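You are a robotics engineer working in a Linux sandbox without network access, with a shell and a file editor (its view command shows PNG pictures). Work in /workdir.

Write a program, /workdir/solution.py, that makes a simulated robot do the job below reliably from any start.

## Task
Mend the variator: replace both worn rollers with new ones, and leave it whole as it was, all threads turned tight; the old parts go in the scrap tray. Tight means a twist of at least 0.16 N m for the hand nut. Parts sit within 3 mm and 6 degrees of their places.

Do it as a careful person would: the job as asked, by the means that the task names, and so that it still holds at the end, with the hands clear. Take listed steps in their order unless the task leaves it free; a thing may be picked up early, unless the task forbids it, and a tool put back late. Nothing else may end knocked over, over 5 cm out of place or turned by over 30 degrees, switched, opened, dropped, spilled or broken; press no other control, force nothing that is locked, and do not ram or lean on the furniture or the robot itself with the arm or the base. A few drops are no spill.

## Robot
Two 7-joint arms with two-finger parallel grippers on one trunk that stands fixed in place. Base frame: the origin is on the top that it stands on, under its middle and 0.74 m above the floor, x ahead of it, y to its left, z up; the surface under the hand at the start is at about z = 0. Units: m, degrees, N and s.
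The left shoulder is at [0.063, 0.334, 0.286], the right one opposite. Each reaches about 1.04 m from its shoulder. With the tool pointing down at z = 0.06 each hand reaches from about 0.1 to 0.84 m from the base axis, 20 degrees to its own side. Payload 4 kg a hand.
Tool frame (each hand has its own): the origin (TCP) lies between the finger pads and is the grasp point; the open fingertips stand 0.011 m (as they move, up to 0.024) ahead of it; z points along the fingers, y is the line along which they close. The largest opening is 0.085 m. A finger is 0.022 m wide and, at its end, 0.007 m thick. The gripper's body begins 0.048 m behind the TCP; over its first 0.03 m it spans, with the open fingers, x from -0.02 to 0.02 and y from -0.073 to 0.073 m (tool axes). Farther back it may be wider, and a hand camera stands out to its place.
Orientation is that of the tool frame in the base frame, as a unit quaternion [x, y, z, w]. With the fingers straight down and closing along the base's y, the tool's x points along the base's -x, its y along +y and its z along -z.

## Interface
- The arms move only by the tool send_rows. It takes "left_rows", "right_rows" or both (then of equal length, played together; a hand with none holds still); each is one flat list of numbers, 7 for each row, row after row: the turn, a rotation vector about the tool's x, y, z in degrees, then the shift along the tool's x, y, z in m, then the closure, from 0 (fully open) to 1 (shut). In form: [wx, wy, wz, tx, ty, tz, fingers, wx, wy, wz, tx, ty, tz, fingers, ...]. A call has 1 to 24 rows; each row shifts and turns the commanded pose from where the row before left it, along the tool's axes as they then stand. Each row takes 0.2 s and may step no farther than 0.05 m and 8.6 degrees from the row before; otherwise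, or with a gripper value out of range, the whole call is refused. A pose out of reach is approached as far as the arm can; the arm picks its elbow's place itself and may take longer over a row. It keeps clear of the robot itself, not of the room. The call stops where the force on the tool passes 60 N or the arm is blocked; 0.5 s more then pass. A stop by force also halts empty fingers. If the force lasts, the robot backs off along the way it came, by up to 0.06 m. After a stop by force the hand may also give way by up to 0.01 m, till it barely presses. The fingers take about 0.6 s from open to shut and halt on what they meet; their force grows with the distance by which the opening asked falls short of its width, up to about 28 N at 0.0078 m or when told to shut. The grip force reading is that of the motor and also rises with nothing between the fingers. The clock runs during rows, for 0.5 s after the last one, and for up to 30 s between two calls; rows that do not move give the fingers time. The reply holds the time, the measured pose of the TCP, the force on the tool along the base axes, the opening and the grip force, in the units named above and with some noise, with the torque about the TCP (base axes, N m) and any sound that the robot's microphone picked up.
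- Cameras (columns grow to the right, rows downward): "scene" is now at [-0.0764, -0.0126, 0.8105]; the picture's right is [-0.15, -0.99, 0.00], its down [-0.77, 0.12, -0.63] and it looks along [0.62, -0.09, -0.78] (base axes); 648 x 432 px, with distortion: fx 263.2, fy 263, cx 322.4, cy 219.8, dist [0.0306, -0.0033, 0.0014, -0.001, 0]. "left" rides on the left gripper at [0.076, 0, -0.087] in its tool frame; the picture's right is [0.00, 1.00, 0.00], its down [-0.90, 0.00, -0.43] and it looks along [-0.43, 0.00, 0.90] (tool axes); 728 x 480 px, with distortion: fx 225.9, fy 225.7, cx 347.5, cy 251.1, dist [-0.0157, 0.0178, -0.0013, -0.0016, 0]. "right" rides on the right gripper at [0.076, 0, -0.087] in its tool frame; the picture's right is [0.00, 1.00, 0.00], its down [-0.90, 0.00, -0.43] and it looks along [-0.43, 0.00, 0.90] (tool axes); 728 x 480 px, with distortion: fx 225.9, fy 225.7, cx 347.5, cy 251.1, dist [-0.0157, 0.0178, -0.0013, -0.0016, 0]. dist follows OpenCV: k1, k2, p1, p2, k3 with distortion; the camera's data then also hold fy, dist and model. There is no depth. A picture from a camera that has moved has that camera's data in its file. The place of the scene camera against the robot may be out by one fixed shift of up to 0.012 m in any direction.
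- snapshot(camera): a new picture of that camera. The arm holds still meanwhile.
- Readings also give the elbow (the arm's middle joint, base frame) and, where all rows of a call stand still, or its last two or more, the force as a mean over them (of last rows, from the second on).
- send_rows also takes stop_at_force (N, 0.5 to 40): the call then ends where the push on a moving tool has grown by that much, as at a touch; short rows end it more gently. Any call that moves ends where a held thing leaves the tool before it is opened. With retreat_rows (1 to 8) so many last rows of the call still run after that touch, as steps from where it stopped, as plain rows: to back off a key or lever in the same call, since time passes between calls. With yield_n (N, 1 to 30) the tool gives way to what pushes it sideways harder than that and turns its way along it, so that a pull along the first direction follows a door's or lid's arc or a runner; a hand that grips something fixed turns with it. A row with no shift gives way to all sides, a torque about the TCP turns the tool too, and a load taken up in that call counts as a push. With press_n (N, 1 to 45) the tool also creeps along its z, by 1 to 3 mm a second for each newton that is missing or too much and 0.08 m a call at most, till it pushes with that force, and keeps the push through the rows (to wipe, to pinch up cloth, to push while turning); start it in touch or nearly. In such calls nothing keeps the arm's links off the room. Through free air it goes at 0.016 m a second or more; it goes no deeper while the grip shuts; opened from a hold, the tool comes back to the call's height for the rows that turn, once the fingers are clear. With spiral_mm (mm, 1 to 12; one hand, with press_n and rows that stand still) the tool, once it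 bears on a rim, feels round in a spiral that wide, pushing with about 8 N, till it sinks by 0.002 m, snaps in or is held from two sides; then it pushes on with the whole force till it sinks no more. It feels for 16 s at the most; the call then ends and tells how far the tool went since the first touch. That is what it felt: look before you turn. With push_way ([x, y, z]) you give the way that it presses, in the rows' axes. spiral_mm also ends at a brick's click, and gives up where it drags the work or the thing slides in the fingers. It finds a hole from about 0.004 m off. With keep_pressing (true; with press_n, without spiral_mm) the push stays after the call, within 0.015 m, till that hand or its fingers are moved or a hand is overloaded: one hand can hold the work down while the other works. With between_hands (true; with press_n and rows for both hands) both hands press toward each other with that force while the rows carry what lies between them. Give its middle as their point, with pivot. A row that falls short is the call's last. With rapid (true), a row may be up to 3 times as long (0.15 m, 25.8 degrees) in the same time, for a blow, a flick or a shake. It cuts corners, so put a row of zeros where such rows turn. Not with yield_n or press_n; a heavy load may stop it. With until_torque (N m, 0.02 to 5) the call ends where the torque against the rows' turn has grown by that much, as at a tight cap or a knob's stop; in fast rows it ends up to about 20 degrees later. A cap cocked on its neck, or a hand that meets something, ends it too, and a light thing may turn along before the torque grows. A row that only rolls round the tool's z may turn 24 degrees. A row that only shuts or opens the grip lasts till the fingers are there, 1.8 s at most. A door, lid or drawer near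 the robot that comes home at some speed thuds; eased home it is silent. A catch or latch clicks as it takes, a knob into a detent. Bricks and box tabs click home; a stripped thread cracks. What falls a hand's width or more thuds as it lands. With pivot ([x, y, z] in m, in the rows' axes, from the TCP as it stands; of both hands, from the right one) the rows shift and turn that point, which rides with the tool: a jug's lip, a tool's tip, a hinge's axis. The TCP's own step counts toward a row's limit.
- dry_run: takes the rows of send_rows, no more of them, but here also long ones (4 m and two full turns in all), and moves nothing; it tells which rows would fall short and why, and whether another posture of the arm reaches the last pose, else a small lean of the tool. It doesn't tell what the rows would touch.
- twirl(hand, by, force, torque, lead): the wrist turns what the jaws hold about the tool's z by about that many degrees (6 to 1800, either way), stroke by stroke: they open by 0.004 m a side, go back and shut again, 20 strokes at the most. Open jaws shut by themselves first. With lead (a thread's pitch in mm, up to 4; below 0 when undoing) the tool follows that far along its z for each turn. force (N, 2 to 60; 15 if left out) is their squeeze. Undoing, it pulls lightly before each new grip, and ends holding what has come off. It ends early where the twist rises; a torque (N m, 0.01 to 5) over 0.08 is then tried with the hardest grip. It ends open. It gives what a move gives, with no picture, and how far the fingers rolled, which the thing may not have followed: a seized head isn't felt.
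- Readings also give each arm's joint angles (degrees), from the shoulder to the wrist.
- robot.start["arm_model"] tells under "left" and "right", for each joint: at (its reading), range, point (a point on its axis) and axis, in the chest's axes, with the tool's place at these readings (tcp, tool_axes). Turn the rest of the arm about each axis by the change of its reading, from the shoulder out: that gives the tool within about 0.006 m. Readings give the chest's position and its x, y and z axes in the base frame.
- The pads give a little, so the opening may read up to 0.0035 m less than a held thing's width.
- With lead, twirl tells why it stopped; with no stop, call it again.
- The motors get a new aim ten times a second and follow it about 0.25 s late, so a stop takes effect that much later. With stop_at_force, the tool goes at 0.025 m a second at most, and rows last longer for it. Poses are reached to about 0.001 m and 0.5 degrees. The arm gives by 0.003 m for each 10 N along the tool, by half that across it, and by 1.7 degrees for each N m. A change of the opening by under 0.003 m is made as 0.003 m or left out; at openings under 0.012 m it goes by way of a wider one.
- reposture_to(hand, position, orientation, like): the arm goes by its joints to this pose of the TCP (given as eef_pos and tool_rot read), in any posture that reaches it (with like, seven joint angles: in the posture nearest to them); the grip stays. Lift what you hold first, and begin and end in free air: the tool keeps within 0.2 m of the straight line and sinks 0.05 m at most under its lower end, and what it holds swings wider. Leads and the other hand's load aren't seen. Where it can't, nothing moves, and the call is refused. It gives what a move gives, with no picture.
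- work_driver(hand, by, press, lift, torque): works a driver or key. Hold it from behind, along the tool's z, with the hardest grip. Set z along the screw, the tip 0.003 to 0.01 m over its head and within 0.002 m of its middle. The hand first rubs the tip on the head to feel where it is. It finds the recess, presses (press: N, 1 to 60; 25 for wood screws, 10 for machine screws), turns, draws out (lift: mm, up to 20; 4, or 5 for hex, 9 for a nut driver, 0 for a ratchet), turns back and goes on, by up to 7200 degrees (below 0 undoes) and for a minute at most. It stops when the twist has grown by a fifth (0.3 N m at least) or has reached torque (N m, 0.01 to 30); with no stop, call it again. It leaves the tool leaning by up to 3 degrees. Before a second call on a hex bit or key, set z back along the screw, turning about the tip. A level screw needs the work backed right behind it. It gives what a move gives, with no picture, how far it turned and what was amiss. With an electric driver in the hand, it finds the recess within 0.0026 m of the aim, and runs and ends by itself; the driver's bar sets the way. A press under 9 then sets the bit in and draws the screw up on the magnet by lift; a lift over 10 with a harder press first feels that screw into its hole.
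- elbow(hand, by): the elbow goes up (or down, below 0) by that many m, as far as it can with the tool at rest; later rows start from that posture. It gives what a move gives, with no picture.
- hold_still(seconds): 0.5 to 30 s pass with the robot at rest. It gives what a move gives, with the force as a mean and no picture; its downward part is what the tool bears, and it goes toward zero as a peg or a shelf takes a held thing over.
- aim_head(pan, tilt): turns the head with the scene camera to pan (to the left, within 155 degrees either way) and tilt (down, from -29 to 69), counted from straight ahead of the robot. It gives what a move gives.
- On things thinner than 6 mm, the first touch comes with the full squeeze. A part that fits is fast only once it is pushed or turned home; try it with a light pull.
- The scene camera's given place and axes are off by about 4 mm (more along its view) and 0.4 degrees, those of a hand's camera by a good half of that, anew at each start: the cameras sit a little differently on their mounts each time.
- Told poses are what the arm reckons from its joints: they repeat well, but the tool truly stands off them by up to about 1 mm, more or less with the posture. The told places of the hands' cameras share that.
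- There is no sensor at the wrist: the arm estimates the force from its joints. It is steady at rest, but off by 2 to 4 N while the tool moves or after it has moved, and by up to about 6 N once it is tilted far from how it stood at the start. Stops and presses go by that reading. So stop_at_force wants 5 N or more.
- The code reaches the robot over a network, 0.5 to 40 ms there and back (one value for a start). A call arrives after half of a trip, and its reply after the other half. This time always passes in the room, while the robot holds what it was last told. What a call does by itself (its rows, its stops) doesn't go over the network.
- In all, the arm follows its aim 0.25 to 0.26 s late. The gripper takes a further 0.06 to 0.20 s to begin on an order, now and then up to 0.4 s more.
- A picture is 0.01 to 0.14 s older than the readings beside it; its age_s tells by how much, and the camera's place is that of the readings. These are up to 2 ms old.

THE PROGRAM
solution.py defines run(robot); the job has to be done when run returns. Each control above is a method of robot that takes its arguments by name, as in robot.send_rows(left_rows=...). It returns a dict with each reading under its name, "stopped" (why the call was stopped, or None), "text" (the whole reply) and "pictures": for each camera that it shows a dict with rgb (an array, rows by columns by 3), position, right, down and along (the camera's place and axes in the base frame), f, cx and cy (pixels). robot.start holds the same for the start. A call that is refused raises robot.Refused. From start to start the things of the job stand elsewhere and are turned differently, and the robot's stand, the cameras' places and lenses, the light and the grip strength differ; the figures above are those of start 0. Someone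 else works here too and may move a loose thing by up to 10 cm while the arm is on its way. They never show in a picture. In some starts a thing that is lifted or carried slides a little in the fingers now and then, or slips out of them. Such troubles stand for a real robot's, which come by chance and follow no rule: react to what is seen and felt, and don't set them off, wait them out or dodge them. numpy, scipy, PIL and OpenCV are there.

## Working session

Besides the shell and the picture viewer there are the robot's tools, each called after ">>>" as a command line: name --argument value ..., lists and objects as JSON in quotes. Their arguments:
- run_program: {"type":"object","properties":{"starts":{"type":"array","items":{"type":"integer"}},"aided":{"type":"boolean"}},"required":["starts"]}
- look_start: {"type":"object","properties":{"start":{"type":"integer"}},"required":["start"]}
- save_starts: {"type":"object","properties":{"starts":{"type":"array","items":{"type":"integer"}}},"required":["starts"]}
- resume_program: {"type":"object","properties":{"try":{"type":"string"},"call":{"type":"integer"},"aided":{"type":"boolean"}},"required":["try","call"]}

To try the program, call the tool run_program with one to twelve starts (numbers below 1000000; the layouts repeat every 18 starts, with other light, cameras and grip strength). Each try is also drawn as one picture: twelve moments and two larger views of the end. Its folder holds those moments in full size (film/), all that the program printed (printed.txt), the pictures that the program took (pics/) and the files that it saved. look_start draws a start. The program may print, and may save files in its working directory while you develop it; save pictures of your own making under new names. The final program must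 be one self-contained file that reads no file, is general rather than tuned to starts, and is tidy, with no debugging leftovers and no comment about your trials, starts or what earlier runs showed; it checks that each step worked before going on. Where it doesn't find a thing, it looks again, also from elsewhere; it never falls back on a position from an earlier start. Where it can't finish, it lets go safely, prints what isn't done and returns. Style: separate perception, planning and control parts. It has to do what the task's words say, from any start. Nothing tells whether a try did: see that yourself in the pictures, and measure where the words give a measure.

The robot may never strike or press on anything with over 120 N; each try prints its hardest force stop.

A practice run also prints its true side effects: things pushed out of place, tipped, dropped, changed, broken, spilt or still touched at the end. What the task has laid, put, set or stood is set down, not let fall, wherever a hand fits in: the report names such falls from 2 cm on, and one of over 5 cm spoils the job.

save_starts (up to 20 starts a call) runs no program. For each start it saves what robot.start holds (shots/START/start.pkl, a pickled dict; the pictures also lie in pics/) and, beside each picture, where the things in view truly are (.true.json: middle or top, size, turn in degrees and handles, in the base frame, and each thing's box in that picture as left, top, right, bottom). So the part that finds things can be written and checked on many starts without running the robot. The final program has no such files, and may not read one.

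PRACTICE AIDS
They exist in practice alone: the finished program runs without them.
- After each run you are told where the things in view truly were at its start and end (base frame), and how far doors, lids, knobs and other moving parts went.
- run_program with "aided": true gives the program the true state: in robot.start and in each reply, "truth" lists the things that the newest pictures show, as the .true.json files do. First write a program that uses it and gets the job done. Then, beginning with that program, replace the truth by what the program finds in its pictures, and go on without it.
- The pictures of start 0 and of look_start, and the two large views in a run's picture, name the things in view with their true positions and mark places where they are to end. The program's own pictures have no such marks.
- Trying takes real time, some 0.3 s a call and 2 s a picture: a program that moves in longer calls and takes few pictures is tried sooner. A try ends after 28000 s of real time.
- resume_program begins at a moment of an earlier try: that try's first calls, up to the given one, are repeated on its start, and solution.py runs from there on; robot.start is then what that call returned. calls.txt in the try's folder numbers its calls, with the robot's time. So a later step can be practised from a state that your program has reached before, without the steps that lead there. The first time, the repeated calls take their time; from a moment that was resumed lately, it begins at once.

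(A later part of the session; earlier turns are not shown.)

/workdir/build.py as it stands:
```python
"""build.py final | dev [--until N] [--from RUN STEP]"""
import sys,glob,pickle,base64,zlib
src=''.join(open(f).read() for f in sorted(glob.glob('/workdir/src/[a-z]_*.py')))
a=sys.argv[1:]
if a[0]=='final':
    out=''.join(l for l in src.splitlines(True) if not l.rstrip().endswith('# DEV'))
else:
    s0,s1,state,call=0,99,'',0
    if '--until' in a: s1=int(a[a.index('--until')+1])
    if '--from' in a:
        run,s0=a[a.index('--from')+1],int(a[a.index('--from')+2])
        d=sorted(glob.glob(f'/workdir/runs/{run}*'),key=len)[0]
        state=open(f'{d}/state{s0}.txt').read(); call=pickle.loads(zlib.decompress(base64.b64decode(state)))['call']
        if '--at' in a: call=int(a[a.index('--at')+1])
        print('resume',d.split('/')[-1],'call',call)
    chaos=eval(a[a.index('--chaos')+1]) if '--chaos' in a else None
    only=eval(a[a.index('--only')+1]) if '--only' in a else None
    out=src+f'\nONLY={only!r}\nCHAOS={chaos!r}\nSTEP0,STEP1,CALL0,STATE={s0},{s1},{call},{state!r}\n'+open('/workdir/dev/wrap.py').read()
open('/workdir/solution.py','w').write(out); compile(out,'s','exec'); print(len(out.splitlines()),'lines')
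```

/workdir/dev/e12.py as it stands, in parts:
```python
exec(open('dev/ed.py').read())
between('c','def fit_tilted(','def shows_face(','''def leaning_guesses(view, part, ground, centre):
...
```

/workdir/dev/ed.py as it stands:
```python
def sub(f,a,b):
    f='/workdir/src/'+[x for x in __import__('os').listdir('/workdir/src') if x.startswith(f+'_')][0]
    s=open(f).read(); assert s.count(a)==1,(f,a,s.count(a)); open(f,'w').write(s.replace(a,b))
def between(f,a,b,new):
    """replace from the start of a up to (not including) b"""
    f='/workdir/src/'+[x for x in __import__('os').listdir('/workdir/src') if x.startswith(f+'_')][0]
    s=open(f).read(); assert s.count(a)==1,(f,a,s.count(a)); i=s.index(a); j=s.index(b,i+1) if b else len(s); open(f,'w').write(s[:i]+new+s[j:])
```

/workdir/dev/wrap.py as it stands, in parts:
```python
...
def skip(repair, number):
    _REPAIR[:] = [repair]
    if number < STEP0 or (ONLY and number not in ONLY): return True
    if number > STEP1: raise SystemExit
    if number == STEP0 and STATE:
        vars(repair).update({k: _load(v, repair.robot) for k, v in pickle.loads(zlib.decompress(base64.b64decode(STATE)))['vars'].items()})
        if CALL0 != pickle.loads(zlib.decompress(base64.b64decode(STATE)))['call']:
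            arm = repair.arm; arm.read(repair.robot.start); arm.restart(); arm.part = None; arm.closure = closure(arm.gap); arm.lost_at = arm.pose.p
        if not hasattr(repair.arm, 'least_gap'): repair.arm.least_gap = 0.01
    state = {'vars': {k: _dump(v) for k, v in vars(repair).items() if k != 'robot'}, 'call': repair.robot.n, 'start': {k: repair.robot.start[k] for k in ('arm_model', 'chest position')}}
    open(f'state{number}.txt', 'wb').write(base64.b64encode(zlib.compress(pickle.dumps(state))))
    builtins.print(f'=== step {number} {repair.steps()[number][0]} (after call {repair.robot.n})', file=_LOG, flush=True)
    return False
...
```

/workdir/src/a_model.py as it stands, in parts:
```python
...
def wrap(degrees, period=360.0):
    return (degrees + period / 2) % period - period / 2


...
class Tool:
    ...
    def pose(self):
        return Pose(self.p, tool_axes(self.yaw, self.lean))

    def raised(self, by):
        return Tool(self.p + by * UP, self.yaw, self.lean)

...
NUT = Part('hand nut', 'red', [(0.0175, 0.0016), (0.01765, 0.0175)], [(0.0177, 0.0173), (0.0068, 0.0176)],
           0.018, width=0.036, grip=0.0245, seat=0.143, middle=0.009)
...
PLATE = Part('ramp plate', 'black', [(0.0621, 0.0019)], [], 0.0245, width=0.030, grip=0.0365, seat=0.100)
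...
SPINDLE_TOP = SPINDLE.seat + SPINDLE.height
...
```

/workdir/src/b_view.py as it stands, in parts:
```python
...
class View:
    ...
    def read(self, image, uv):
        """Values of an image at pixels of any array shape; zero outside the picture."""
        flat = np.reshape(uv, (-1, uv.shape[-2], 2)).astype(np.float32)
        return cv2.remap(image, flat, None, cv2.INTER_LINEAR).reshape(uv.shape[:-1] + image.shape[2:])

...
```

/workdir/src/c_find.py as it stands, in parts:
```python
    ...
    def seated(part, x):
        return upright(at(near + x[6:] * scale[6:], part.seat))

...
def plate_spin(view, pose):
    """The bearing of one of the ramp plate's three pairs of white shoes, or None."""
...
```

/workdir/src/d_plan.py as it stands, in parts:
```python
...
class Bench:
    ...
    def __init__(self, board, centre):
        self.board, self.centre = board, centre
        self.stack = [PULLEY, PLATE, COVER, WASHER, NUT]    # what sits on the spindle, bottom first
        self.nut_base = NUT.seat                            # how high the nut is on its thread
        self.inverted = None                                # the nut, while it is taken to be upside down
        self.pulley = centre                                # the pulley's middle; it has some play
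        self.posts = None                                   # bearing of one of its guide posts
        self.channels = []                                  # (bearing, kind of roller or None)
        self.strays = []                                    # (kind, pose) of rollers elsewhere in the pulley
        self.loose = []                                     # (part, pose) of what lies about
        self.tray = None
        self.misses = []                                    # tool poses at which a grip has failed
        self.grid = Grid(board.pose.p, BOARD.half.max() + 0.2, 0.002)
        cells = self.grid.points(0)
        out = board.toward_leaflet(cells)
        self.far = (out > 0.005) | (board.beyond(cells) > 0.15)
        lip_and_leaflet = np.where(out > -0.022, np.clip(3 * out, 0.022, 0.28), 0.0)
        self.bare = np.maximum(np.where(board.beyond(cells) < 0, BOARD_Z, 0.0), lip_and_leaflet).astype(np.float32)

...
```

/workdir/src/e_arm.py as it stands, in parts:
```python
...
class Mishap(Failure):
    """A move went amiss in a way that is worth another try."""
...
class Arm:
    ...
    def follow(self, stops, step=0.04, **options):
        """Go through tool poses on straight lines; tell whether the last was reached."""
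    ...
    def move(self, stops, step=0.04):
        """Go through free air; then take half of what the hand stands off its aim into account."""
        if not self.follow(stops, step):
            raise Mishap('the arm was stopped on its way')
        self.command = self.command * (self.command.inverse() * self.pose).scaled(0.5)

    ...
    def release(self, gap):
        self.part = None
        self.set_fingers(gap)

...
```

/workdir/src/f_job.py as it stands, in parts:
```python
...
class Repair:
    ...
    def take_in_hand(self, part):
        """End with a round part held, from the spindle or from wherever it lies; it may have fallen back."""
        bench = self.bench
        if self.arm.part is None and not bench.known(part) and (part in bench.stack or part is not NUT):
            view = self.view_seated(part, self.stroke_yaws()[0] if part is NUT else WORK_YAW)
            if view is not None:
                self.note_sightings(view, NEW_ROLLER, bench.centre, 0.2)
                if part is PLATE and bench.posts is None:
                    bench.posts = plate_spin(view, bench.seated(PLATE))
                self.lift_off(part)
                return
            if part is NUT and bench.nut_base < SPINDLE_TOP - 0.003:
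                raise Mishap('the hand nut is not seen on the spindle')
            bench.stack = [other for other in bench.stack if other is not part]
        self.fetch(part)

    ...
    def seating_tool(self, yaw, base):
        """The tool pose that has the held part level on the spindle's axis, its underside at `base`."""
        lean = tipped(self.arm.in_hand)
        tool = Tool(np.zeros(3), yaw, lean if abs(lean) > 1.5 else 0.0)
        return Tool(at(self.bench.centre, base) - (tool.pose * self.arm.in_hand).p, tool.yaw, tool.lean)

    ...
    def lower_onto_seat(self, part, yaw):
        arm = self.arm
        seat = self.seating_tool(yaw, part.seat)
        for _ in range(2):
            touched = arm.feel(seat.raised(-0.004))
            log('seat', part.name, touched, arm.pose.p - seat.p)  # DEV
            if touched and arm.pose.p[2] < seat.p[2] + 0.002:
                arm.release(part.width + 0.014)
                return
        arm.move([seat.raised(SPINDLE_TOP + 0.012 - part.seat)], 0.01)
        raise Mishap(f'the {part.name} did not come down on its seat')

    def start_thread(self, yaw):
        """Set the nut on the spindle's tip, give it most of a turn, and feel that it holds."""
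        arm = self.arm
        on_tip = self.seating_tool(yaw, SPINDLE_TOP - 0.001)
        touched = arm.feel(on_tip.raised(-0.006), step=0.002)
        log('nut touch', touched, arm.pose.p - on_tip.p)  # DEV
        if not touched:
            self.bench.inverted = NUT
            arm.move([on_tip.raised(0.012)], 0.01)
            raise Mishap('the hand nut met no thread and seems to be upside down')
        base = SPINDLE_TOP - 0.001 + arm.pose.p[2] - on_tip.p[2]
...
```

```bash
cd /workdir && sed -n 205,218p runs/034_start47/log.txt | cut -c1-170; echo; awk '/channels/{n++} n==5' runs/019_start29/log.txt | cut -c1-170; grep -B3 -m1 "channels.* -5 " runs/019_start29/log.txt | head -0; awk '/channels/{n++} n==4' runs/019_start29/log.txt | tail -5 | cut -c1-170; for r in runs/034_start* runs/019_start*; do awk -v R=$r '/=== step 6/{s=1} /=== step 7/{s=0} s&&/channels/{if(z!="")printf "%s z=%s g=%s hold=%s dspin=%s\n",R,z,st,h,$4-sp; z=""; sp=$4} s&&/hold new/{h=$0; sub(/.*->/,"",h)} s&&/stop_=6/{ if ($8+0>100) {z=$8; st=($0~/stopped/)} }' $r/log.txt; done | cut -c6-130
```

```text
133 258.1 send 15  [445.1, -230.0, 203.0] y-181.6 g17.9 F[-0.5, -0.7, -1.0] Tz0.12 j11,-12  
134 snap 
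    hold new roller <[0.4, -0.0, 21.6] ax[-0.0, -57.3] sp-180.0> -> <[1.1, 0.0, 20.7] ax[-0.0, -57.3] sp-179.4>
    variator <[520.6, -232.5, 65.6] ax[0.0, 0.0] sp-0.0> [520.3, -232.5]
    channels [520.6, -232.5] -1 29 [n n n n None n] []
135 260.8 send 10  [499.7, -267.0, 154.5] y-121.2 g17.9 F[-1.0, -2.2, -1.6] Tz0.09 j-3,49  
136 261.5 send 1  [499.3, -267.5, 135.1] y-121.2 g17.9 F[1.2, -0.5, -1.5] Tz0.09 j-3,49  
137 262.8 send 4 stop_=6.0 [499.4, -267.4, 119.7] y-120.7 g17.9 F[-1.8, -0.6, -1.7] Tz0.07 j-3,49  
138 263.7 send 1  [499.6, -267.2, 119.7] y-120.7 g31.5 F[-2.7, 1.6, -1.4] Tz0.11 j-3,50  
139 264.6 send 2  [499.7, -268.3, 149.7] y-120.7 g32.0 F[-1.1, -1.3, -2.1] Tz-0.06 j-3,50  
140 265.8 send 3  [480.8, -297.1, 203.0] y-120.7 g32.0 F[-1.3, -0.2, -0.9] Tz0.08 j-3,54  
141 snap 
    variator <[520.9, -232.3, 65.7] ax[0.0, 0.0] sp0.0> [520.6, -231.6]
    channels [520.9, -232.3] 3.5 33.5 [n n n n n n] []

    channels [521.3, -229.6] 0 30 [n None n n None n] []
107 219.6 send 6  [543.3, -193.3, 153.8] y-120.2 g18.0 F[-1.5, 0.1, -0.9] Tz0.0 j-12,37  
108 220.4 send 1  [541.4, -193.8, 135.0] y-120.1 g18.0 F[-1.3, 1.0, -0.9] Tz0.24 j-12,37  
109 221.9 send 4 stop_=6.0 [542.7, -194.0, 119.1] y-120.2 g18.0 F[-1.9, 1.7, -0.9] Tz0.1 j-12,36  
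110 222.8 send 1  [542.9, -194.1, 119.2] y-120.2 g32.0 F[-0.6, 2.1, -1.0] Tz0.12 j-12,36  
111 223.7 send 2  [543.3, -193.7, 149.6] y-120.2 g32.0 F[-2.1, 1.7, -0.9] Tz0.11 j-13,37  
112 225.3 send 5  [483.7, -296.0, 203.5] y-120.2 g32.0 F[-1.7, 1.2, -2.4] Tz0.09 j-14,50  
113 snap 
      T pulley boss [521, -230, 88] yaw -2.0 tilt 0
      T sliding pulley [521, -230, 89] yaw -5.0 tilt 0
      T variator roller [560, -233, 93] yaw -5.0 tilt 7
      T variator roller [505, -196, 93] yaw 115.0 tilt 4
      T variator roller [484, -227, 93] yaw 175.0 tilt 4
      T variator roller [543, -199, 93] yaw 57.0 tilt 10
      T variator roller [538, -265, 93] yaw -65.0 tilt 7
    variator <[522.4, -229.4, 65.4] ax[0.0, 0.0] sp-0.0> [521.9, -229.3]
    blobs new roller []
    blobs worn roller [[<[466.6, -186.4, 123.5] ax[-34.3, -45.9] sp-127.9> 0.1754]]
      T variator roller [463, -280, 182] yaw 42.0 tilt 10
    hold new roller <[-0.1, 0.0, 21.2] ax[0.0, 57.3] sp-0.0> -> <[-1.7, -0.0, 23.9] ax[-0.0, 57.3] sp3.5>
    variator <[521.3, -229.6, 65.5] ax[0.0, 0.0] sp0.0> [521.6, -229.5]
    blobs new roller []
    blobs worn roller []
034_start38 z=118.9] g=0 hold= <[1.3, 0.0, 22.7] ax[0.0, 57.3] sp-0.0> dspin=0
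034_start38 z=119.3] g=0 hold= <[0.1, 0.0, 21.6] ax[-0.0, -57.3] sp-166.1> dspin=-0.25
034_start39 z=119.1] g=0 hold= <[0.3, -0.0, 20.7] ax[0.0, -57.3] sp137.6> dspin=-0.5
034_start39 z=119.2] g=0 hold= <[0.2, -0.0, 20.7] ax[-0.0, 57.3] sp23.3> dspin=1.5
034_start40 z=118.9] g=0 hold= <[0.3, -0.0, 22.1] ax[-0.0, 57.3] sp0.0> dspin=-0.25
034_start40 z=119.2] g=0 hold= <[-1.0, -0.0, 19.9] ax[0.0, -57.3] sp177.6> dspin=-0.25
034_start41 z=118.9] g=0 hold= <[-0.1, -0.0, 21.5] ax[-0.0, 57.3] sp180.0> dspin=-0.75
034_start41 z=119.3] g=0 hold= <[-1.0, -0.0, 22.6] ax[0.0, -57.3] sp177.4> dspin=0.5
034_start42 z=119.3] g=0 hold= <[-0.7, -0.0, 22.9] ax[0.0, -57.3] sp176.7> dspin=0.25
034_start42 z=119.0] g=0 hold= <[-0.8, 0.0, 22.5] ax[-0.0, -57.3] sp-178.0> dspin=0
034_start43 z=120.7] g=0 hold= <[6.7, -0.8, 26.3] ax[0.0, -57.3] sp179.9> dspin=-0.75
034_start43 z=119.1] g=0 hold= <[1.0, -0.0, 19.1] ax[-0.0, 57.3] sp3.3> dspin=0.75
034_start44 z=118.6] g=0 hold= <[-1.6, -0.0, 23.5] ax[0.0, 57.3] sp179.9> dspin=-0.75
034_start44 z=119.0] g=0 hold= <[-0.6, 0.0, 22.8] ax[-0.0, -57.3] sp-178.4> dspin=0
034_start45 z=119.1] g=0 hold= <[-1.6, -0.0, 24.2] ax[0.0, -57.3] sp1.0> dspin=0
034_start45 z=118.9] g=0 hold= <[0.5, 0.0, 19.9] ax[-0.0, -57.3] sp-176.6> dspin=0
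034_start46 z=118.5] g=0 hold= <[0.6, 0.0, 20.8] ax[0.0, 57.3] sp-0.1> dspin=0.75
034_start46 z=119.6] g=0 hold= <[-0.6, -0.0, 20.9] ax[-0.0, 57.3] sp66.3> dspin=-0.25
034_start47 z=118.6] g=0 hold= <[0.0, -0.0, 22.8] ax[-0.0, 57.3] sp6.7> dspin=-0.75
034_start47 z=119.7] g=0 hold= <[1.1, 0.0, 20.7] ax[-0.0, -57.3] sp-179.4> dspin=4.5
034_start48 z=118.8] g=0 hold= <[0.6, 0.0, 20.6] ax[0.0, 57.3] sp-179.8> dspin=-0.25
034_start48 z=118.8] g=0 hold= <[-0.7, 0.0, 22.5] ax[0.0, 57.3] sp-6.4> dspin=0
034_start49 z=118.9] g=0 hold= <[-0.1, -0.0, 22.7] ax[-0.0, 57.3] sp179.8> dspin=-0.25
034_start49 z=119.3] g=0 hold= <[0.5, 0.0, 22.4] ax[-0.0, -57.3] sp-179.9> dspin=0
019_start23 z=119.0] g=0 hold= <[-0.9, 0.0, 22.5] ax[0.0, 57.3] sp-180.0> dspin=-1.5
019_start23 z=119.0] g=0 hold= <[-0.6, 0.0, 22.6] ax[-0.0, -57.3] sp-1.8> dspin=0.25
019_start27 z=119.1] g=0 hold= <[-0.2, -0.0, 22.1] ax[-0.0, 57.3] sp163.9> dspin=-0.25
019_start27 z=118.7] g=0 hold= <[-0.6, -0.0, 21.9] ax[-0.0, 57.3] sp158.6> dspin=-0.25
019_start28 z=118.9] g=0 hold= <[-0.9, 0.0, 21.8] ax[0.0, 57.3] sp-0.1> dspin=0.25
019_start28 z=119.6] g=0 hold= <[-0.7, -0.0, 22.3] ax[-0.0, 57.3] sp175.3> dspin=0
019_start29 z=119.1] g=0 hold= <[-1.7, -0.0, 23.9] ax[-0.0, 57.3] sp3.5> dspin=-5
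019_start29 z=119.4] g=0 hold= <[-0.2, -0.0, 22.0] ax[0.0, -57.3] sp179.7> dspin=0
019_start30 z=119.2] g=0 hold= <[1.1, 0.5, 23.9] ax[-0.0, 57.3] sp175.2> dspin=0
019_start30 z=119.3] g=0 hold= <[-0.2, 0.0, 21.6] ax[-0.0, -57.3] sp-177.1> dspin=0.75
019_start31 z=119.0] g=0 hold= <[-0.2, -0.0, 21.5] ax[-0.0, 57.3] sp0.9> dspin=-0.75
019_start31 z=119.0] g=0 hold= <[1.1, 0.0, 21.8] ax[-0.0, -57.3] sp-176.1> dspin=1
019_start32 z=118.9] g=0 hold= <[-0.2, 0.0, 20.9] ax[0.0, 57.3] sp-178.1> dspin=-1.75
019_start32 z=119.5] g=0 hold= <[0.4, 0.0, 21.9] ax[0.0, 57.3] sp-1.6> dspin=0
019_start33 z=118.5] g=0 hold= <[-0.6, 0.0, 21.5] ax[-0.0, -57.3] sp-1.8> dspin=-1.25
019_start33 z=119.3] g=0 hold= <[-0.9, 0.0, 21.8] ax[0.0, 57.3] sp-3.8> dspin=0
019_start34 z=119.0] g=0 hold= <[0.0, 0.0, 20.4] ax[0.0, 57.3] sp-9.5> dspin=-1.5
019_start34 z=118.6] g=0 hold= <[0.5, 0.0, 21.0] ax[0.0, 57.3] sp-5.1> dspin=0
019_start35 z=118.8] g=0 hold= <[1.0, -0.0, 22.5] ax[-0.0, 57.3] sp2.4> dspin=0
019_start35 z=119.5] g=0 hold= <[0.3, -0.0, 22.7] ax[0.0, -57.3] sp178.2> dspin=-1
019_start36 z=119.1] g=0 hold= <[-0.1, 0.0, 21.8] ax[0.0, 57.3] sp-1.0> dspin=-1.25
019_start36 z=119.3] g=0 hold= <[0.4, -0.0, 21.2] ax[0.0, -57.3] sp177.0> dspin=0.25
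019_start37 z=118.8] g=0 hold= <[-0.2, 0.0, 21.9] ax[-0.0, -57.3] sp-179.6> dspin=0
019_start37 z=118.8] g=0 hold= <[-0.4, -0.0, 21.5] ax[-0.0, 57.3] sp6.6> dspin=-0.25
```

```bash
cd /workdir && cp -r src dev/src_034 && python - <<'E'
exec(open('dev/ed.py').read())
sub('d','''        self.posts = None                                   # bearing of one of its guide posts
''','''        self.posts = self.first_posts = None                # bearing of one of its guide posts, now and at first
''')
sub('f','''                    bench.posts = plate_spin(view, bench.seated(PLATE))
''','''                    bench.posts = bench.first_posts = plate_spin(view, bench.seated(PLATE))
''')
sub('f','''            if touched and arm.pose.p[2] < seat.p[2] + 0.002:
                arm.release(part.width + 0.014)
                return
        arm.move([seat.raised(SPINDLE_TOP + 0.012 - part.seat)], 0.01)
        raise Mishap(f'the {part.name} did not come down on its seat')
''','''            if touched and arm.pose.p[2] < seat.p[2] + 0.002:
                if part is PLATE:
                    self.turn_pulley_back(yaw)
                arm.release(part.width + 0.014)
                return
        arm.move([seat.raised(SPINDLE_TOP + 0.012 - part.seat)], 0.01)
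        raise Mishap(f'the {part.name} did not come down on its seat')

    def turn_pulley_back(self, yaw):
        """The pulley spins at a touch. The ramp plate, while still held, brings it back to how it stood."""
        bench = self.bench
        back = wrap(bench.first_posts - bench.posts, 120)
        if abs(back) > 2.5:
            self.arm.follow([self.seating_tool(yaw + back * share, PLATE.seat + 0.001) for share in (0, 0.4, 0.8, 1)])
            bench.posts += back
''')
s=open('dev/wrap.py').read()
s=s.replace("        if not hasattr(repair.arm, 'least_gap')","        if repair.bench.posts is not None and repair.bench.first_posts is None: repair.bench.first_posts = 30.0\n        if not hasattr(repair.arm, 'least_gap')")
open('dev/wrap.py','w').write(s)
E
python build.py dev --from 034_start47 7 --until 7
```

```text
resume 034_start47 call 141
2344 lines
```

>>> resume_program --try "034_start47" --call 141 --aided true

```text
start 47: the program ran to its end; ended at 284 s after 14 calls; force stops 0; side effects: none; picture: runs/035_start47/film.png
truly, at the start (base frame, m): fan pulley middle [0.52, -0.23, 0.053], turned 0.0 degrees; sliding pulley middle [0.52, -0.23, 0.089], turned 0.0 degrees; variator roller middle [0.633, -0.354, 0.009], turned 0.0 degrees; variator roller middle [0.726, -0.316, 0.02], turned 42.0 degrees; dust cover middle [0.52, -0.23, 0.116], turned 0.0 degrees; clamp washer middle [0.52, -0.23, 0.14], turned 0.0 degrees; hand nut middle [0.52, -0.23, 0.152], turned 0.0 degrees; scrap top [0.79, -0.08, 0.013], turned 0.0 degrees; variator leaflet middle [0.518, 0.148, 0.133], turned 0.0 degrees; variator board middle [0.52, -0.155, 0.011], turned 0.0 degrees
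truly, at the end (base frame, m): fan pulley middle [0.52, -0.231, 0.053], turned 0.0 degrees; sliding pulley middle [0.52, -0.231, 0.089], turned 0.0 degrees; variator roller middle [0.539, -0.198, 0.094], turned 60.0 degrees; ramp plate middle [0.52, -0.231, 0.112], turned -1.0 degrees; dust cover middle [0.372, -0.124, 0.029], turned 0.0 degrees; clamp washer middle [0.673, -0.141, 0.012], turned -1.0 degrees; hand nut middle [0.63, -0.094, 0.018], turned -1.0 degrees; worn roller middle [0.816, -0.082, 0.025], turned 1.0 degrees; worn roller middle [0.779, -0.081, 0.025], turned 180.0 degrees; scrap top [0.79, -0.081, 0.013], turned 0.0 degrees; variator stand middle [0.52, -0.231, 0.082], turned 0.0 degrees; variator board middle [0.52, -0.155, 0.011], turned 0.0 degrees; scrap tray middle [0.79, -0.081, 0.024], turned 0.0 degrees; variator leaflet middle [0.518, 0.148, 0.133], turned 0.0 degrees
```

```bash
cd /workdir && python - <<'E'
exec(open('dev/ed.py').read())
sub('f','''            if part is NUT and bench.nut_base < SPINDLE_TOP - 0.003:
                raise Mishap('the hand nut is not seen on the spindle')
''','''            if (part is NUT and bench.nut_base < SPINDLE_TOP - 0.003) or (part is PLATE and bench.posts is None):
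                raise Mishap(f'the {part.name} is not seen on the spindle')
''')
E
python build.py dev
```

```text
2344 lines
```

>>> run_program --starts '[50,51,52,53,54,55,56,57,58,59,60,61]' --aided false

```text
start 50: the program ran to its end; ended at 447 s after 242 calls; force stops 0; side effects: none; picture: runs/036_start50/film.png
truly, at the start (base frame, m): fan pulley middle [0.52, -0.23, 0.053], turned 0.0 degrees; sliding pulley middle [0.52, -0.23, 0.089], turned 0.0 degrees; variator roller middle [0.709, -0.26, 0.02], turned 4.0 degrees; variator roller middle [0.721, -0.16, 0.02], turned -106.0 degrees; dust cover middle [0.52, -0.23, 0.116], turned 0.0 degrees; clamp washer middle [0.52, -0.23, 0.14], turned 0.0 degrees; hand nut middle [0.52, -0.23, 0.152], turned 0.0 degrees; scrap top [0.79, -0.08, 0.013], turned 0.0 degrees; variator leaflet middle [0.544, 0.139, 0.133], turned 1.0 degrees; variator stand middle [0.52, -0.23, 0.082], turned 0.0 degrees
truly, at the end (base frame, m): fan pulley middle [0.521, -0.23, 0.053], turned -1.0 degrees; sliding pulley middle [0.521, -0.229, 0.089], turned -1.0 degrees; variator roller middle [0.541, -0.197, 0.094], turned 60.0 degrees; variator roller middle [0.501, -0.262, 0.093], turned -121.0 degrees; dust cover middle [0.521, -0.229, 0.116], turned 2.0 degrees; clamp washer middle [0.52, -0.229, 0.14], turned 1.0 degrees; hand nut middle [0.521, -0.23, 0.152], turned 70.0 degrees; worn roller middle [0.816, -0.109, 0.025], turned 12.0 degrees; worn roller middle [0.775, -0.08, 0.025], turned 180.0 degrees; scrap top [0.79, -0.08, 0.013], turned 0.0 degrees; scrap tray middle [0.79, -0.08, 0.024], turned 0.0 degrees; variator leaflet middle [0.544, 0.139, 0.133], turned 1.0 degrees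; variator board middle [0.52, -0.155, 0.011], turned 0.0 degrees; variator stand middle [0.521, -0.23, 0.082], turned 0.0 degrees
Trying again: the new roller did not go into its channel.
The variator is mended.

start 51: the program ran to its end; ended at 444 s after 245 calls; force stops 0; side effects: none; picture: runs/036_start51/film.png
truly, at the start (base frame, m): fan pulley middle [0.52, -0.23, 0.053], turned 0.0 degrees; sliding pulley middle [0.52, -0.23, 0.089], turned 0.0 degrees; variator roller middle [0.721, -0.29, 0.02], turned -97.0 degrees; variator roller middle [0.718, -0.226, 0.02], turned -180.0 degrees; dust cover middle [0.52, -0.23, 0.116], turned 0.0 degrees; clamp washer middle [0.52, -0.23, 0.14], turned 0.0 degrees; hand nut middle [0.52, -0.23, 0.152], turned 0.0 degrees; scrap top [0.79, -0.08, 0.013], turned 0.0 degrees; variator leaflet middle [0.516, 0.131, 0.133], turned -1.0 degrees
truly, at the end (base frame, m): fan pulley middle [0.519, -0.229, 0.053], turned 1.0 degrees; sliding pulley middle [0.519, -0.229, 0.089], turned 2.0 degrees; variator roller middle [0.537, -0.195, 0.093], turned -118.0 degrees; dust cover middle [0.52, -0.229, 0.116], turned 0.0 degrees; clamp washer middle [0.52, -0.229, 0.14], turned -1.0 degrees; hand nut middle [0.52, -0.229, 0.152], turned 78.0 degrees; worn roller middle [0.814, -0.079, 0.025], turned 0.0 degrees; worn roller middle [0.777, -0.079, 0.024], turned -180.0 degrees; scrap top [0.79, -0.08, 0.013], turned 0.0 degrees; scrap tray middle [0.79, -0.08, 0.024], turned 0.0 degrees; variator leaflet middle [0.516, 0.131, 0.133], turned -1.0 degrees; variator board middle [0.52, -0.154, 0.011], turned 0.0 degrees; variator stand middle [0.52, -0.229, 0.082], turned 0.0 degrees
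The variator is mended.

start 52: the program ran to its end; ended at 436 s after 232 calls; force stops 0; side effects: none; picture: runs/036_start52/film.png
truly, at the start (base frame, m): fan pulley middle [0.52, -0.23, 0.053], turned 0.0 degrees; sliding pulley middle [0.52, -0.23, 0.089], turned 0.0 degrees; variator roller middle [0.65, -0.139, 0.02], turned -60.0 degrees; variator roller middle [0.671, -0.236, 0.02], turned -92.0 degrees; dust cover middle [0.52, -0.23, 0.116], turned 0.0 degrees; clamp washer middle [0.52, -0.23, 0.14], turned 0.0 degrees; hand nut middle [0.52, -0.23, 0.152], turned 0.0 degrees; scrap top [0.79, -0.08, 0.013], turned 0.0 degrees; variator leaflet middle [0.589, 0.163, 0.133], turned 10.0 degrees; variator board middle [0.52, -0.155, 0.011], turned 0.0 degrees; variator stand middle [0.52, -0.23, 0.082], turned 0.0 degrees
truly, at the end (base frame, m): fan pulley middle [0.519, -0.231, 0.053], turned 0.0 degrees; sliding pulley middle [0.519, -0.231, 0.089], turned 0.0 degrees; variator roller middle [0.537, -0.199, 0.093], turned 60.0 degrees; variator roller middle [0.5, -0.264, 0.094], turned -120.0 degrees; dust cover middle [0.519, -0.23, 0.116], turned 1.0 degrees; clamp washer middle [0.519, -0.23, 0.14], turned 0.0 degrees; hand nut middle [0.519, -0.231, 0.152], turned 77.0 degrees; worn roller middle [0.815, -0.064, 0.025], turned 0.0 degrees; worn roller middle [0.776, -0.082, 0.024], turned -180.0 degrees; scrap top [0.789, -0.081, 0.013], turned 0.0 degrees; variator leaflet middle [0.589, 0.163, 0.133], turned 10.0 degrees; variator board middle [0.519, -0.155, 0.011], turned 0.0 degrees; variator stand middle [0.519, -0.231, 0.082], turned 0.0 degrees; scrap tray middle [0.789, -0.081, 0.024], turned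 0.0 degrees
The variator is mended.

start 53: the program ran to its end; ended at 440 s after 235 calls; force stops 0; side effects: none; picture: runs/036_start53/film.png
truly, at the start (base frame, m): fan pulley middle [0.52, -0.23, 0.053], turned 0.0 degrees; sliding pulley middle [0.52, -0.23, 0.089], turned 0.0 degrees; variator roller middle [0.679, -0.307, 0.02], turned -95.0 degrees; variator roller middle [0.704, -0.23, 0.02], turned -99.0 degrees; dust cover middle [0.52, -0.23, 0.116], turned 0.0 degrees; clamp washer middle [0.52, -0.23, 0.14], turned 0.0 degrees; hand nut middle [0.52, -0.23, 0.152], turned 0.0 degrees; scrap top [0.79, -0.08, 0.013], turned 0.0 degrees; variator leaflet middle [0.497, 0.158, 0.133], turned 10.0 degrees; variator stand middle [0.52, -0.23, 0.082], turned 0.0 degrees; variator board middle [0.52, -0.155, 0.011], turned 0.0 degrees
truly, at the end (base frame, m): fan pulley middle [0.521, -0.229, 0.053], turned 0.0 degrees; sliding pulley middle [0.521, -0.229, 0.089], turned 0.0 degrees; variator roller middle [0.539, -0.197, 0.093], turned -120.0 degrees; variator roller middle [0.501, -0.263, 0.093], turned -120.0 degrees; dust cover middle [0.521, -0.229, 0.116], turned -1.0 degrees; clamp washer middle [0.52, -0.229, 0.14], turned 0.0 degrees; hand nut middle [0.521, -0.229, 0.152], turned 75.0 degrees; worn roller middle [0.812, -0.078, 0.025], turned 0.0 degrees; worn roller middle [0.778, -0.079, 0.024], turned -180.0 degrees; scrap top [0.79, -0.079, 0.013], turned 0.0 degrees; scrap tray middle [0.79, -0.079, 0.024], turned 0.0 degrees; variator leaflet middle [0.497, 0.158, 0.133], turned 10.0 degrees; variator board middle [0.52, -0.154, 0.011], turned 0.0 degrees; variator stand middle [0.521, -0.229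, 0.082], turned 0.0 degrees
Trying again: the ramp plate slipped out of the fingers.
The variator is mended.

start 54: the program ran to its end; ended at 464 s after 246 calls; force stops 0; side effects: none; picture: runs/036_start54/film.png
truly, at the start (base frame, m): fan pulley middle [0.52, -0.23, 0.053], turned 0.0 degrees; sliding pulley middle [0.52, -0.23, 0.089], turned 0.0 degrees; variator roller middle [0.691, -0.252, 0.02], turned 44.0 degrees; variator roller middle [0.614, -0.189, 0.02], turned -89.0 degrees; dust cover middle [0.52, -0.23, 0.116], turned 0.0 degrees; clamp washer middle [0.52, -0.23, 0.14], turned 0.0 degrees; hand nut middle [0.52, -0.23, 0.152], turned 0.0 degrees; scrap top [0.79, -0.08, 0.013], turned 0.0 degrees; variator leaflet middle [0.563, 0.157, 0.133], turned -9.0 degrees
truly, at the end (base frame, m): fan pulley middle [0.521, -0.23, 0.053], turned -1.0 degrees; sliding pulley middle [0.522, -0.23, 0.089], turned -3.0 degrees; variator roller middle [0.5, -0.262, 0.094], turned -123.0 degrees; dust cover middle [0.521, -0.229, 0.116], turned 0.0 degrees; clamp washer middle [0.521, -0.229, 0.14], turned 0.0 degrees; hand nut middle [0.521, -0.23, 0.152], turned 77.0 degrees; worn roller middle [0.809, -0.079, 0.025], turned -1.0 degrees; worn roller middle [0.778, -0.08, 0.024], turned 180.0 degrees; scrap top [0.791, -0.08, 0.013], turned 0.0 degrees; variator leaflet middle [0.563, 0.157, 0.133], turned -9.0 degrees; scrap tray middle [0.791, -0.08, 0.024], turned 0.0 degrees; variator board middle [0.521, -0.155, 0.011], turned 0.0 degrees; variator stand middle [0.521, -0.23, 0.082], turned 0.0 degrees
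Trying again: the fingers did not get hold of the new roller.
The variator is mended.

start 55: the program ran to its end; ended at 502 s after 276 calls; force stops 0; side effects: none; picture: runs/036_start55/film.png
truly, at the start (base frame, m): fan pulley middle [0.52, -0.23, 0.053], turned 0.0 degrees; sliding pulley middle [0.52, -0.23, 0.089], turned 0.0 degrees; variator roller middle [0.444, -0.349, 0.009], turned -33.0 degrees; variator roller middle [0.698, -0.306, 0.021], turned -115.0 degrees; dust cover middle [0.52, -0.23, 0.116], turned 0.0 degrees; clamp washer middle [0.52, -0.23, 0.14], turned 0.0 degrees; hand nut middle [0.52, -0.23, 0.152], turned 0.0 degrees; scrap top [0.79, -0.08, 0.013], turned 0.0 degrees; variator leaflet middle [0.607, 0.155, 0.133], turned 1.0 degrees; variator stand middle [0.52, -0.23, 0.082], turned 0.0 degrees; variator board middle [0.52, -0.155, 0.011], turned 0.0 degrees
truly, at the end (base frame, m): fan pulley middle [0.52, -0.23, 0.053], turned 0.0 degrees; sliding pulley middle [0.519, -0.23, 0.089], turned 2.0 degrees; variator roller middle [0.501, -0.264, 0.094], turned -118.0 degrees; variator roller middle [0.537, -0.196, 0.094], turned -118.0 degrees; dust cover middle [0.52, -0.23, 0.116], turned 0.0 degrees; clamp washer middle [0.52, -0.23, 0.14], turned 0.0 degrees; hand nut middle [0.52, -0.23, 0.152], turned -151.0 degrees; worn roller middle [0.812, -0.079, 0.025], turned 0.0 degrees; worn roller middle [0.778, -0.08, 0.024], turned 180.0 degrees; scrap top [0.79, -0.08, 0.013], turned 0.0 degrees; variator leaflet middle [0.607, 0.155, 0.133], turned 1.0 degrees; scrap tray middle [0.79, -0.08, 0.024], turned 0.0 degrees; variator board middle [0.52, -0.155, 0.011], turned 0.0 degrees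; variator stand middle [0.52, -0.23, 0.082], turned 0.0 degrees
The variator is mended.

start 56: the program ran to its end; ended at 462 s after 251 calls; force stops 0; side effects: none; picture: runs/036_start56/film.png
truly, at the start (base frame, m): fan pulley middle [0.52, -0.23, 0.053], turned 0.0 degrees; sliding pulley middle [0.52, -0.23, 0.089], turned 0.0 degrees; variator roller middle [0.641, -0.149, 0.02], turned 126.0 degrees; variator roller middle [0.625, -0.19, 0.02], turned 85.0 degrees; dust cover middle [0.52, -0.23, 0.116], turned 0.0 degrees; clamp washer middle [0.52, -0.23, 0.14], turned 0.0 degrees; hand nut middle [0.52, -0.23, 0.152], turned 0.0 degrees; scrap top [0.79, -0.08, 0.013], turned 0.0 degrees; variator leaflet middle [0.49, 0.144, 0.133], turned -5.0 degrees; variator board middle [0.52, -0.155, 0.011], turned 0.0 degrees; variator stand middle [0.52, -0.23, 0.082], turned 0.0 degrees; scrap tray middle [0.79, -0.08, 0.024], turned 0.0 degrees
truly, at the end (base frame, m): fan pulley middle [0.521, -0.23, 0.053], turned -1.0 degrees; sliding pulley middle [0.522, -0.231, 0.089], turned -2.0 degrees; variator roller middle [0.502, -0.262, 0.093], turned 59.0 degrees; variator roller middle [0.542, -0.199, 0.094], turned 57.0 degrees; dust cover middle [0.521, -0.23, 0.116], turned 0.0 degrees; clamp washer middle [0.521, -0.23, 0.14], turned 1.0 degrees; hand nut middle [0.521, -0.23, 0.152], turned 74.0 degrees; worn roller middle [0.811, -0.08, 0.025], turned 0.0 degrees; worn roller middle [0.78, -0.08, 0.024], turned -180.0 degrees; scrap top [0.791, -0.08, 0.013], turned 0.0 degrees; variator board middle [0.521, -0.155, 0.011], turned 0.0 degrees; variator leaflet middle [0.49, 0.144, 0.133], turned -5.0 degrees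; variator stand middle [0.521, -0.23, 0.082], turned 0.0 degrees; scrap tray middle [0.791, -0.08, 0.024], turned 0.0 degrees
Trying again: the new roller did not go into its channel.
The variator is mended.

start 57: the program ran to its end; ended at 446 s after 244 calls; force stops 0; side effects: none; picture: runs/036_start57/film.png
truly, at the start (base frame, m): fan pulley middle [0.52, -0.23, 0.053], turned 0.0 degrees; sliding pulley middle [0.52, -0.23, 0.089], turned 0.0 degrees; variator roller middle [0.64, -0.148, 0.02], turned -132.0 degrees; variator roller middle [0.696, -0.313, 0.02], turned -41.0 degrees; dust cover middle [0.52, -0.23, 0.116], turned 0.0 degrees; clamp washer middle [0.52, -0.23, 0.14], turned 0.0 degrees; hand nut middle [0.52, -0.23, 0.152], turned 0.0 degrees; scrap top [0.79, -0.08, 0.013], turned 0.0 degrees; variator stand middle [0.52, -0.23, 0.082], turned 0.0 degrees; variator board middle [0.52, -0.155, 0.011], turned 0.0 degrees; variator leaflet middle [0.581, 0.148, 0.133], turned -3.0 degrees
truly, at the end (base frame, m): fan pulley middle [0.521, -0.23, 0.053], turned 1.0 degrees; sliding pulley middle [0.521, -0.231, 0.089], turned 1.0 degrees; variator roller middle [0.539, -0.197, 0.094], turned -119.0 degrees; variator roller middle [0.502, -0.264, 0.094], turned -119.0 degrees; dust cover middle [0.521, -0.23, 0.116], turned 0.0 degrees; clamp washer middle [0.521, -0.23, 0.14], turned 0.0 degrees; hand nut middle [0.521, -0.23, 0.152], turned 69.0 degrees; worn roller middle [0.816, -0.08, 0.025], turned 1.0 degrees; worn roller middle [0.778, -0.081, 0.024], turned -179.0 degrees; scrap top [0.79, -0.08, 0.013], turned 0.0 degrees; scrap tray middle [0.79, -0.08, 0.024], turned 0.0 degrees; variator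 leaflet middle [0.581, 0.148, 0.133], turned -3.0 degrees; variator board middle [0.52, -0.155, 0.011], turned 0.0 degrees; variator stand middle [0.521, -0.23, 0.082], turned 0.0 degrees
The variator is mended.

start 58: the program ran to its end; ended at 473 s after 265 calls; force stops 0; side effects: none; picture: runs/036_start58/film.png
truly, at the start (base frame, m): fan pulley middle [0.52, -0.23, 0.053], turned 0.0 degrees; sliding pulley middle [0.52, -0.23, 0.089], turned 0.0 degrees; variator roller middle [0.652, -0.221, 0.02], turned -120.0 degrees; variator roller middle [0.698, -0.235, 0.02], turned -57.0 degrees; dust cover middle [0.52, -0.23, 0.116], turned 0.0 degrees; clamp washer middle [0.52, -0.23, 0.14], turned 0.0 degrees; hand nut middle [0.52, -0.23, 0.152], turned 0.0 degrees; scrap top [0.79, -0.08, 0.013], turned 0.0 degrees; variator leaflet middle [0.511, 0.148, 0.133], turned 7.0 degrees; variator board middle [0.52, -0.155, 0.011], turned 0.0 degrees; variator stand middle [0.52, -0.23, 0.082], turned 0.0 degrees
truly, at the end (base frame, m): fan pulley middle [0.518, -0.23, 0.053], turned 0.0 degrees; sliding pulley middle [0.518, -0.23, 0.089], turned -3.0 degrees; variator roller middle [0.538, -0.198, 0.093], turned -122.0 degrees; variator roller middle [0.497, -0.262, 0.094], turned -123.0 degrees; dust cover middle [0.519, -0.23, 0.116], turned 0.0 degrees; clamp washer middle [0.519, -0.23, 0.14], turned -11.0 degrees; hand nut middle [0.519, -0.23, 0.152], turned 76.0 degrees; worn roller middle [0.814, -0.051, 0.025], turned -13.0 degrees; worn roller middle [0.777, -0.081, 0.024], turned 180.0 degrees; scrap top [0.789, -0.08, 0.013], turned 0.0 degrees; scrap tray middle [0.789, -0.08, 0.024], turned 0.0 degrees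; variator leaflet middle [0.511, 0.148, 0.133], turned 7.0 degrees; variator board middle [0.519, -0.155, 0.011], turned 0.0 degrees; variator stand middle [0.519, -0.23, 0.082], turned 0.0 degrees
Trying again: the washer slipped out of the fingers.
The variator is mended.

start 59: the program ran to its end; ended at 465 s after 257 calls; force stops 0; side effects: none; picture: runs/036_start59/film.png
truly, at the start (base frame, m): fan pulley middle [0.47, -0.23, 0.053], turned 0.0 degrees; sliding pulley middle [0.47, -0.23, 0.089], turned 0.0 degrees; variator roller middle [0.586, -0.158, 0.02], turned -70.0 degrees; variator roller middle [0.665, -0.304, 0.02], turned 44.0 degrees; dust cover middle [0.47, -0.23, 0.116], turned 0.0 degrees; clamp washer middle [0.47, -0.23, 0.14], turned 0.0 degrees; hand nut middle [0.47, -0.23, 0.152], turned 0.0 degrees; scrap top [0.74, -0.08, 0.013], turned 0.0 degrees; variator leaflet middle [0.538, 0.154, 0.133], turned -1.0 degrees; variator stand middle [0.47, -0.23, 0.082], turned 0.0 degrees
truly, at the end (base frame, m): fan pulley middle [0.471, -0.229, 0.053], turned 0.0 degrees; sliding pulley middle [0.471, -0.229, 0.089], turned 1.0 degrees; variator roller middle [0.49, -0.197, 0.093], turned 61.0 degrees; variator roller middle [0.452, -0.263, 0.094], turned 61.0 degrees; dust cover middle [0.471, -0.229, 0.116], turned 0.0 degrees; clamp washer middle [0.471, -0.229, 0.14], turned 0.0 degrees; hand nut middle [0.471, -0.229, 0.152], turned 78.0 degrees; worn roller middle [0.708, -0.079, 0.025], turned 0.0 degrees; worn roller middle [0.74, -0.079, 0.024], turned 180.0 degrees; scrap top [0.741, -0.079, 0.013], turned 0.0 degrees; scrap tray middle [0.741, -0.079, 0.024], turned 0.0 degrees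; variator leaflet middle [0.538, 0.154, 0.133], turned -1.0 degrees; variator board middle [0.47, -0.154, 0.011], turned 0.0 degrees; variator stand middle [0.471, -0.229, 0.082], turned 0.0 degrees
Trying again: the ramp plate slipped out of the fingers.
Trying again: the fingers did not get hold of the dust cover.
The variator is mended.

start 60: the program ran to its end; ended at 480 s after 257 calls; force stops 0; side effects: none; picture: runs/036_start60/film.png
truly, at the start (base frame, m): fan pulley middle [0.52, -0.23, 0.053], turned 0.0 degrees; sliding pulley middle [0.52, -0.23, 0.089], turned 0.0 degrees; variator roller middle [0.723, -0.16, 0.02], turned 95.0 degrees; variator roller middle [0.47, -0.353, 0.009], turned -178.0 degrees; dust cover middle [0.52, -0.23, 0.116], turned 0.0 degrees; clamp washer middle [0.52, -0.23, 0.14], turned 0.0 degrees; hand nut middle [0.52, -0.23, 0.152], turned 0.0 degrees; scrap top [0.79, -0.08, 0.013], turned 0.0 degrees
truly, at the end (base frame, m): fan pulley middle [0.519, -0.229, 0.053], turned 1.0 degrees; sliding pulley middle [0.52, -0.229, 0.089], turned 1.0 degrees; variator roller middle [0.537, -0.196, 0.094], turned -119.0 degrees; variator roller middle [0.501, -0.263, 0.094], turned 62.0 degrees; dust cover middle [0.519, -0.229, 0.116], turned 0.0 degrees; clamp washer middle [0.52, -0.229, 0.14], turned 6.0 degrees; hand nut middle [0.52, -0.23, 0.152], turned 72.0 degrees; worn roller middle [0.811, -0.08, 0.025], turned -1.0 degrees; worn roller middle [0.777, -0.08, 0.025], turned -180.0 degrees; scrap top [0.79, -0.08, 0.013], turned 0.0 degrees; variator leaflet middle [0.579, 0.161, 0.133], turned -11.0 degrees; scrap tray middle [0.79, -0.08, 0.024], turned 0.0 degrees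; variator board middle [0.52, -0.155, 0.011], turned 0.0 degrees; variator stand middle [0.52, -0.23, 0.082], turned 0.0 degrees
Trying again: the hand nut slipped out of the fingers.
The variator is mended.

start 61: the program ran to its end; ended at 476 s after 264 calls; force stops 0; side effects: none; picture: runs/036_start61/film.png
truly, at the start (base frame, m): fan pulley middle [0.52, -0.23, 0.053], turned 0.0 degrees; sliding pulley middle [0.52, -0.23, 0.089], turned 0.0 degrees; variator roller middle [0.711, -0.262, 0.021], turned 166.0 degrees; variator roller middle [0.73, -0.227, 0.02], turned 165.0 degrees; dust cover middle [0.52, -0.23, 0.116], turned 0.0 degrees; clamp washer middle [0.52, -0.23, 0.14], turned 0.0 degrees; hand nut middle [0.52, -0.23, 0.152], turned 0.0 degrees; scrap top [0.79, -0.08, 0.013], turned 0.0 degrees; variator leaflet middle [0.492, 0.154, 0.133], turned -2.0 degrees; variator board middle [0.52, -0.155, 0.011], turned 0.0 degrees; variator stand middle [0.52, -0.23, 0.082], turned 0.0 degrees
truly, at the end (base frame, m): fan pulley middle [0.52, -0.229, 0.053], turned 0.0 degrees; sliding pulley middle [0.52, -0.229, 0.089], turned 0.0 degrees; variator roller middle [0.539, -0.197, 0.093], turned -119.0 degrees; dust cover middle [0.52, -0.229, 0.116], turned 0.0 degrees; clamp washer middle [0.521, -0.229, 0.14], turned -12.0 degrees; hand nut middle [0.52, -0.229, 0.152], turned 79.0 degrees; worn roller middle [0.813, -0.079, 0.025], turned 0.0 degrees; worn roller middle [0.78, -0.08, 0.025], turned -180.0 degrees; scrap top [0.79, -0.079, 0.013], turned 0.0 degrees; variator board middle [0.52, -0.154, 0.011], turned 0.0 degrees; variator leaflet middle [0.492, 0.154, 0.133], turned -2.0 degrees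; variator stand middle [0.52, -0.229, 0.082], turned 0.0 degrees; scrap tray middle [0.79, -0.079, 0.024], turned 0.0 degrees
Trying again: the fingers did not get hold of the washer.
The variator is mended.
```

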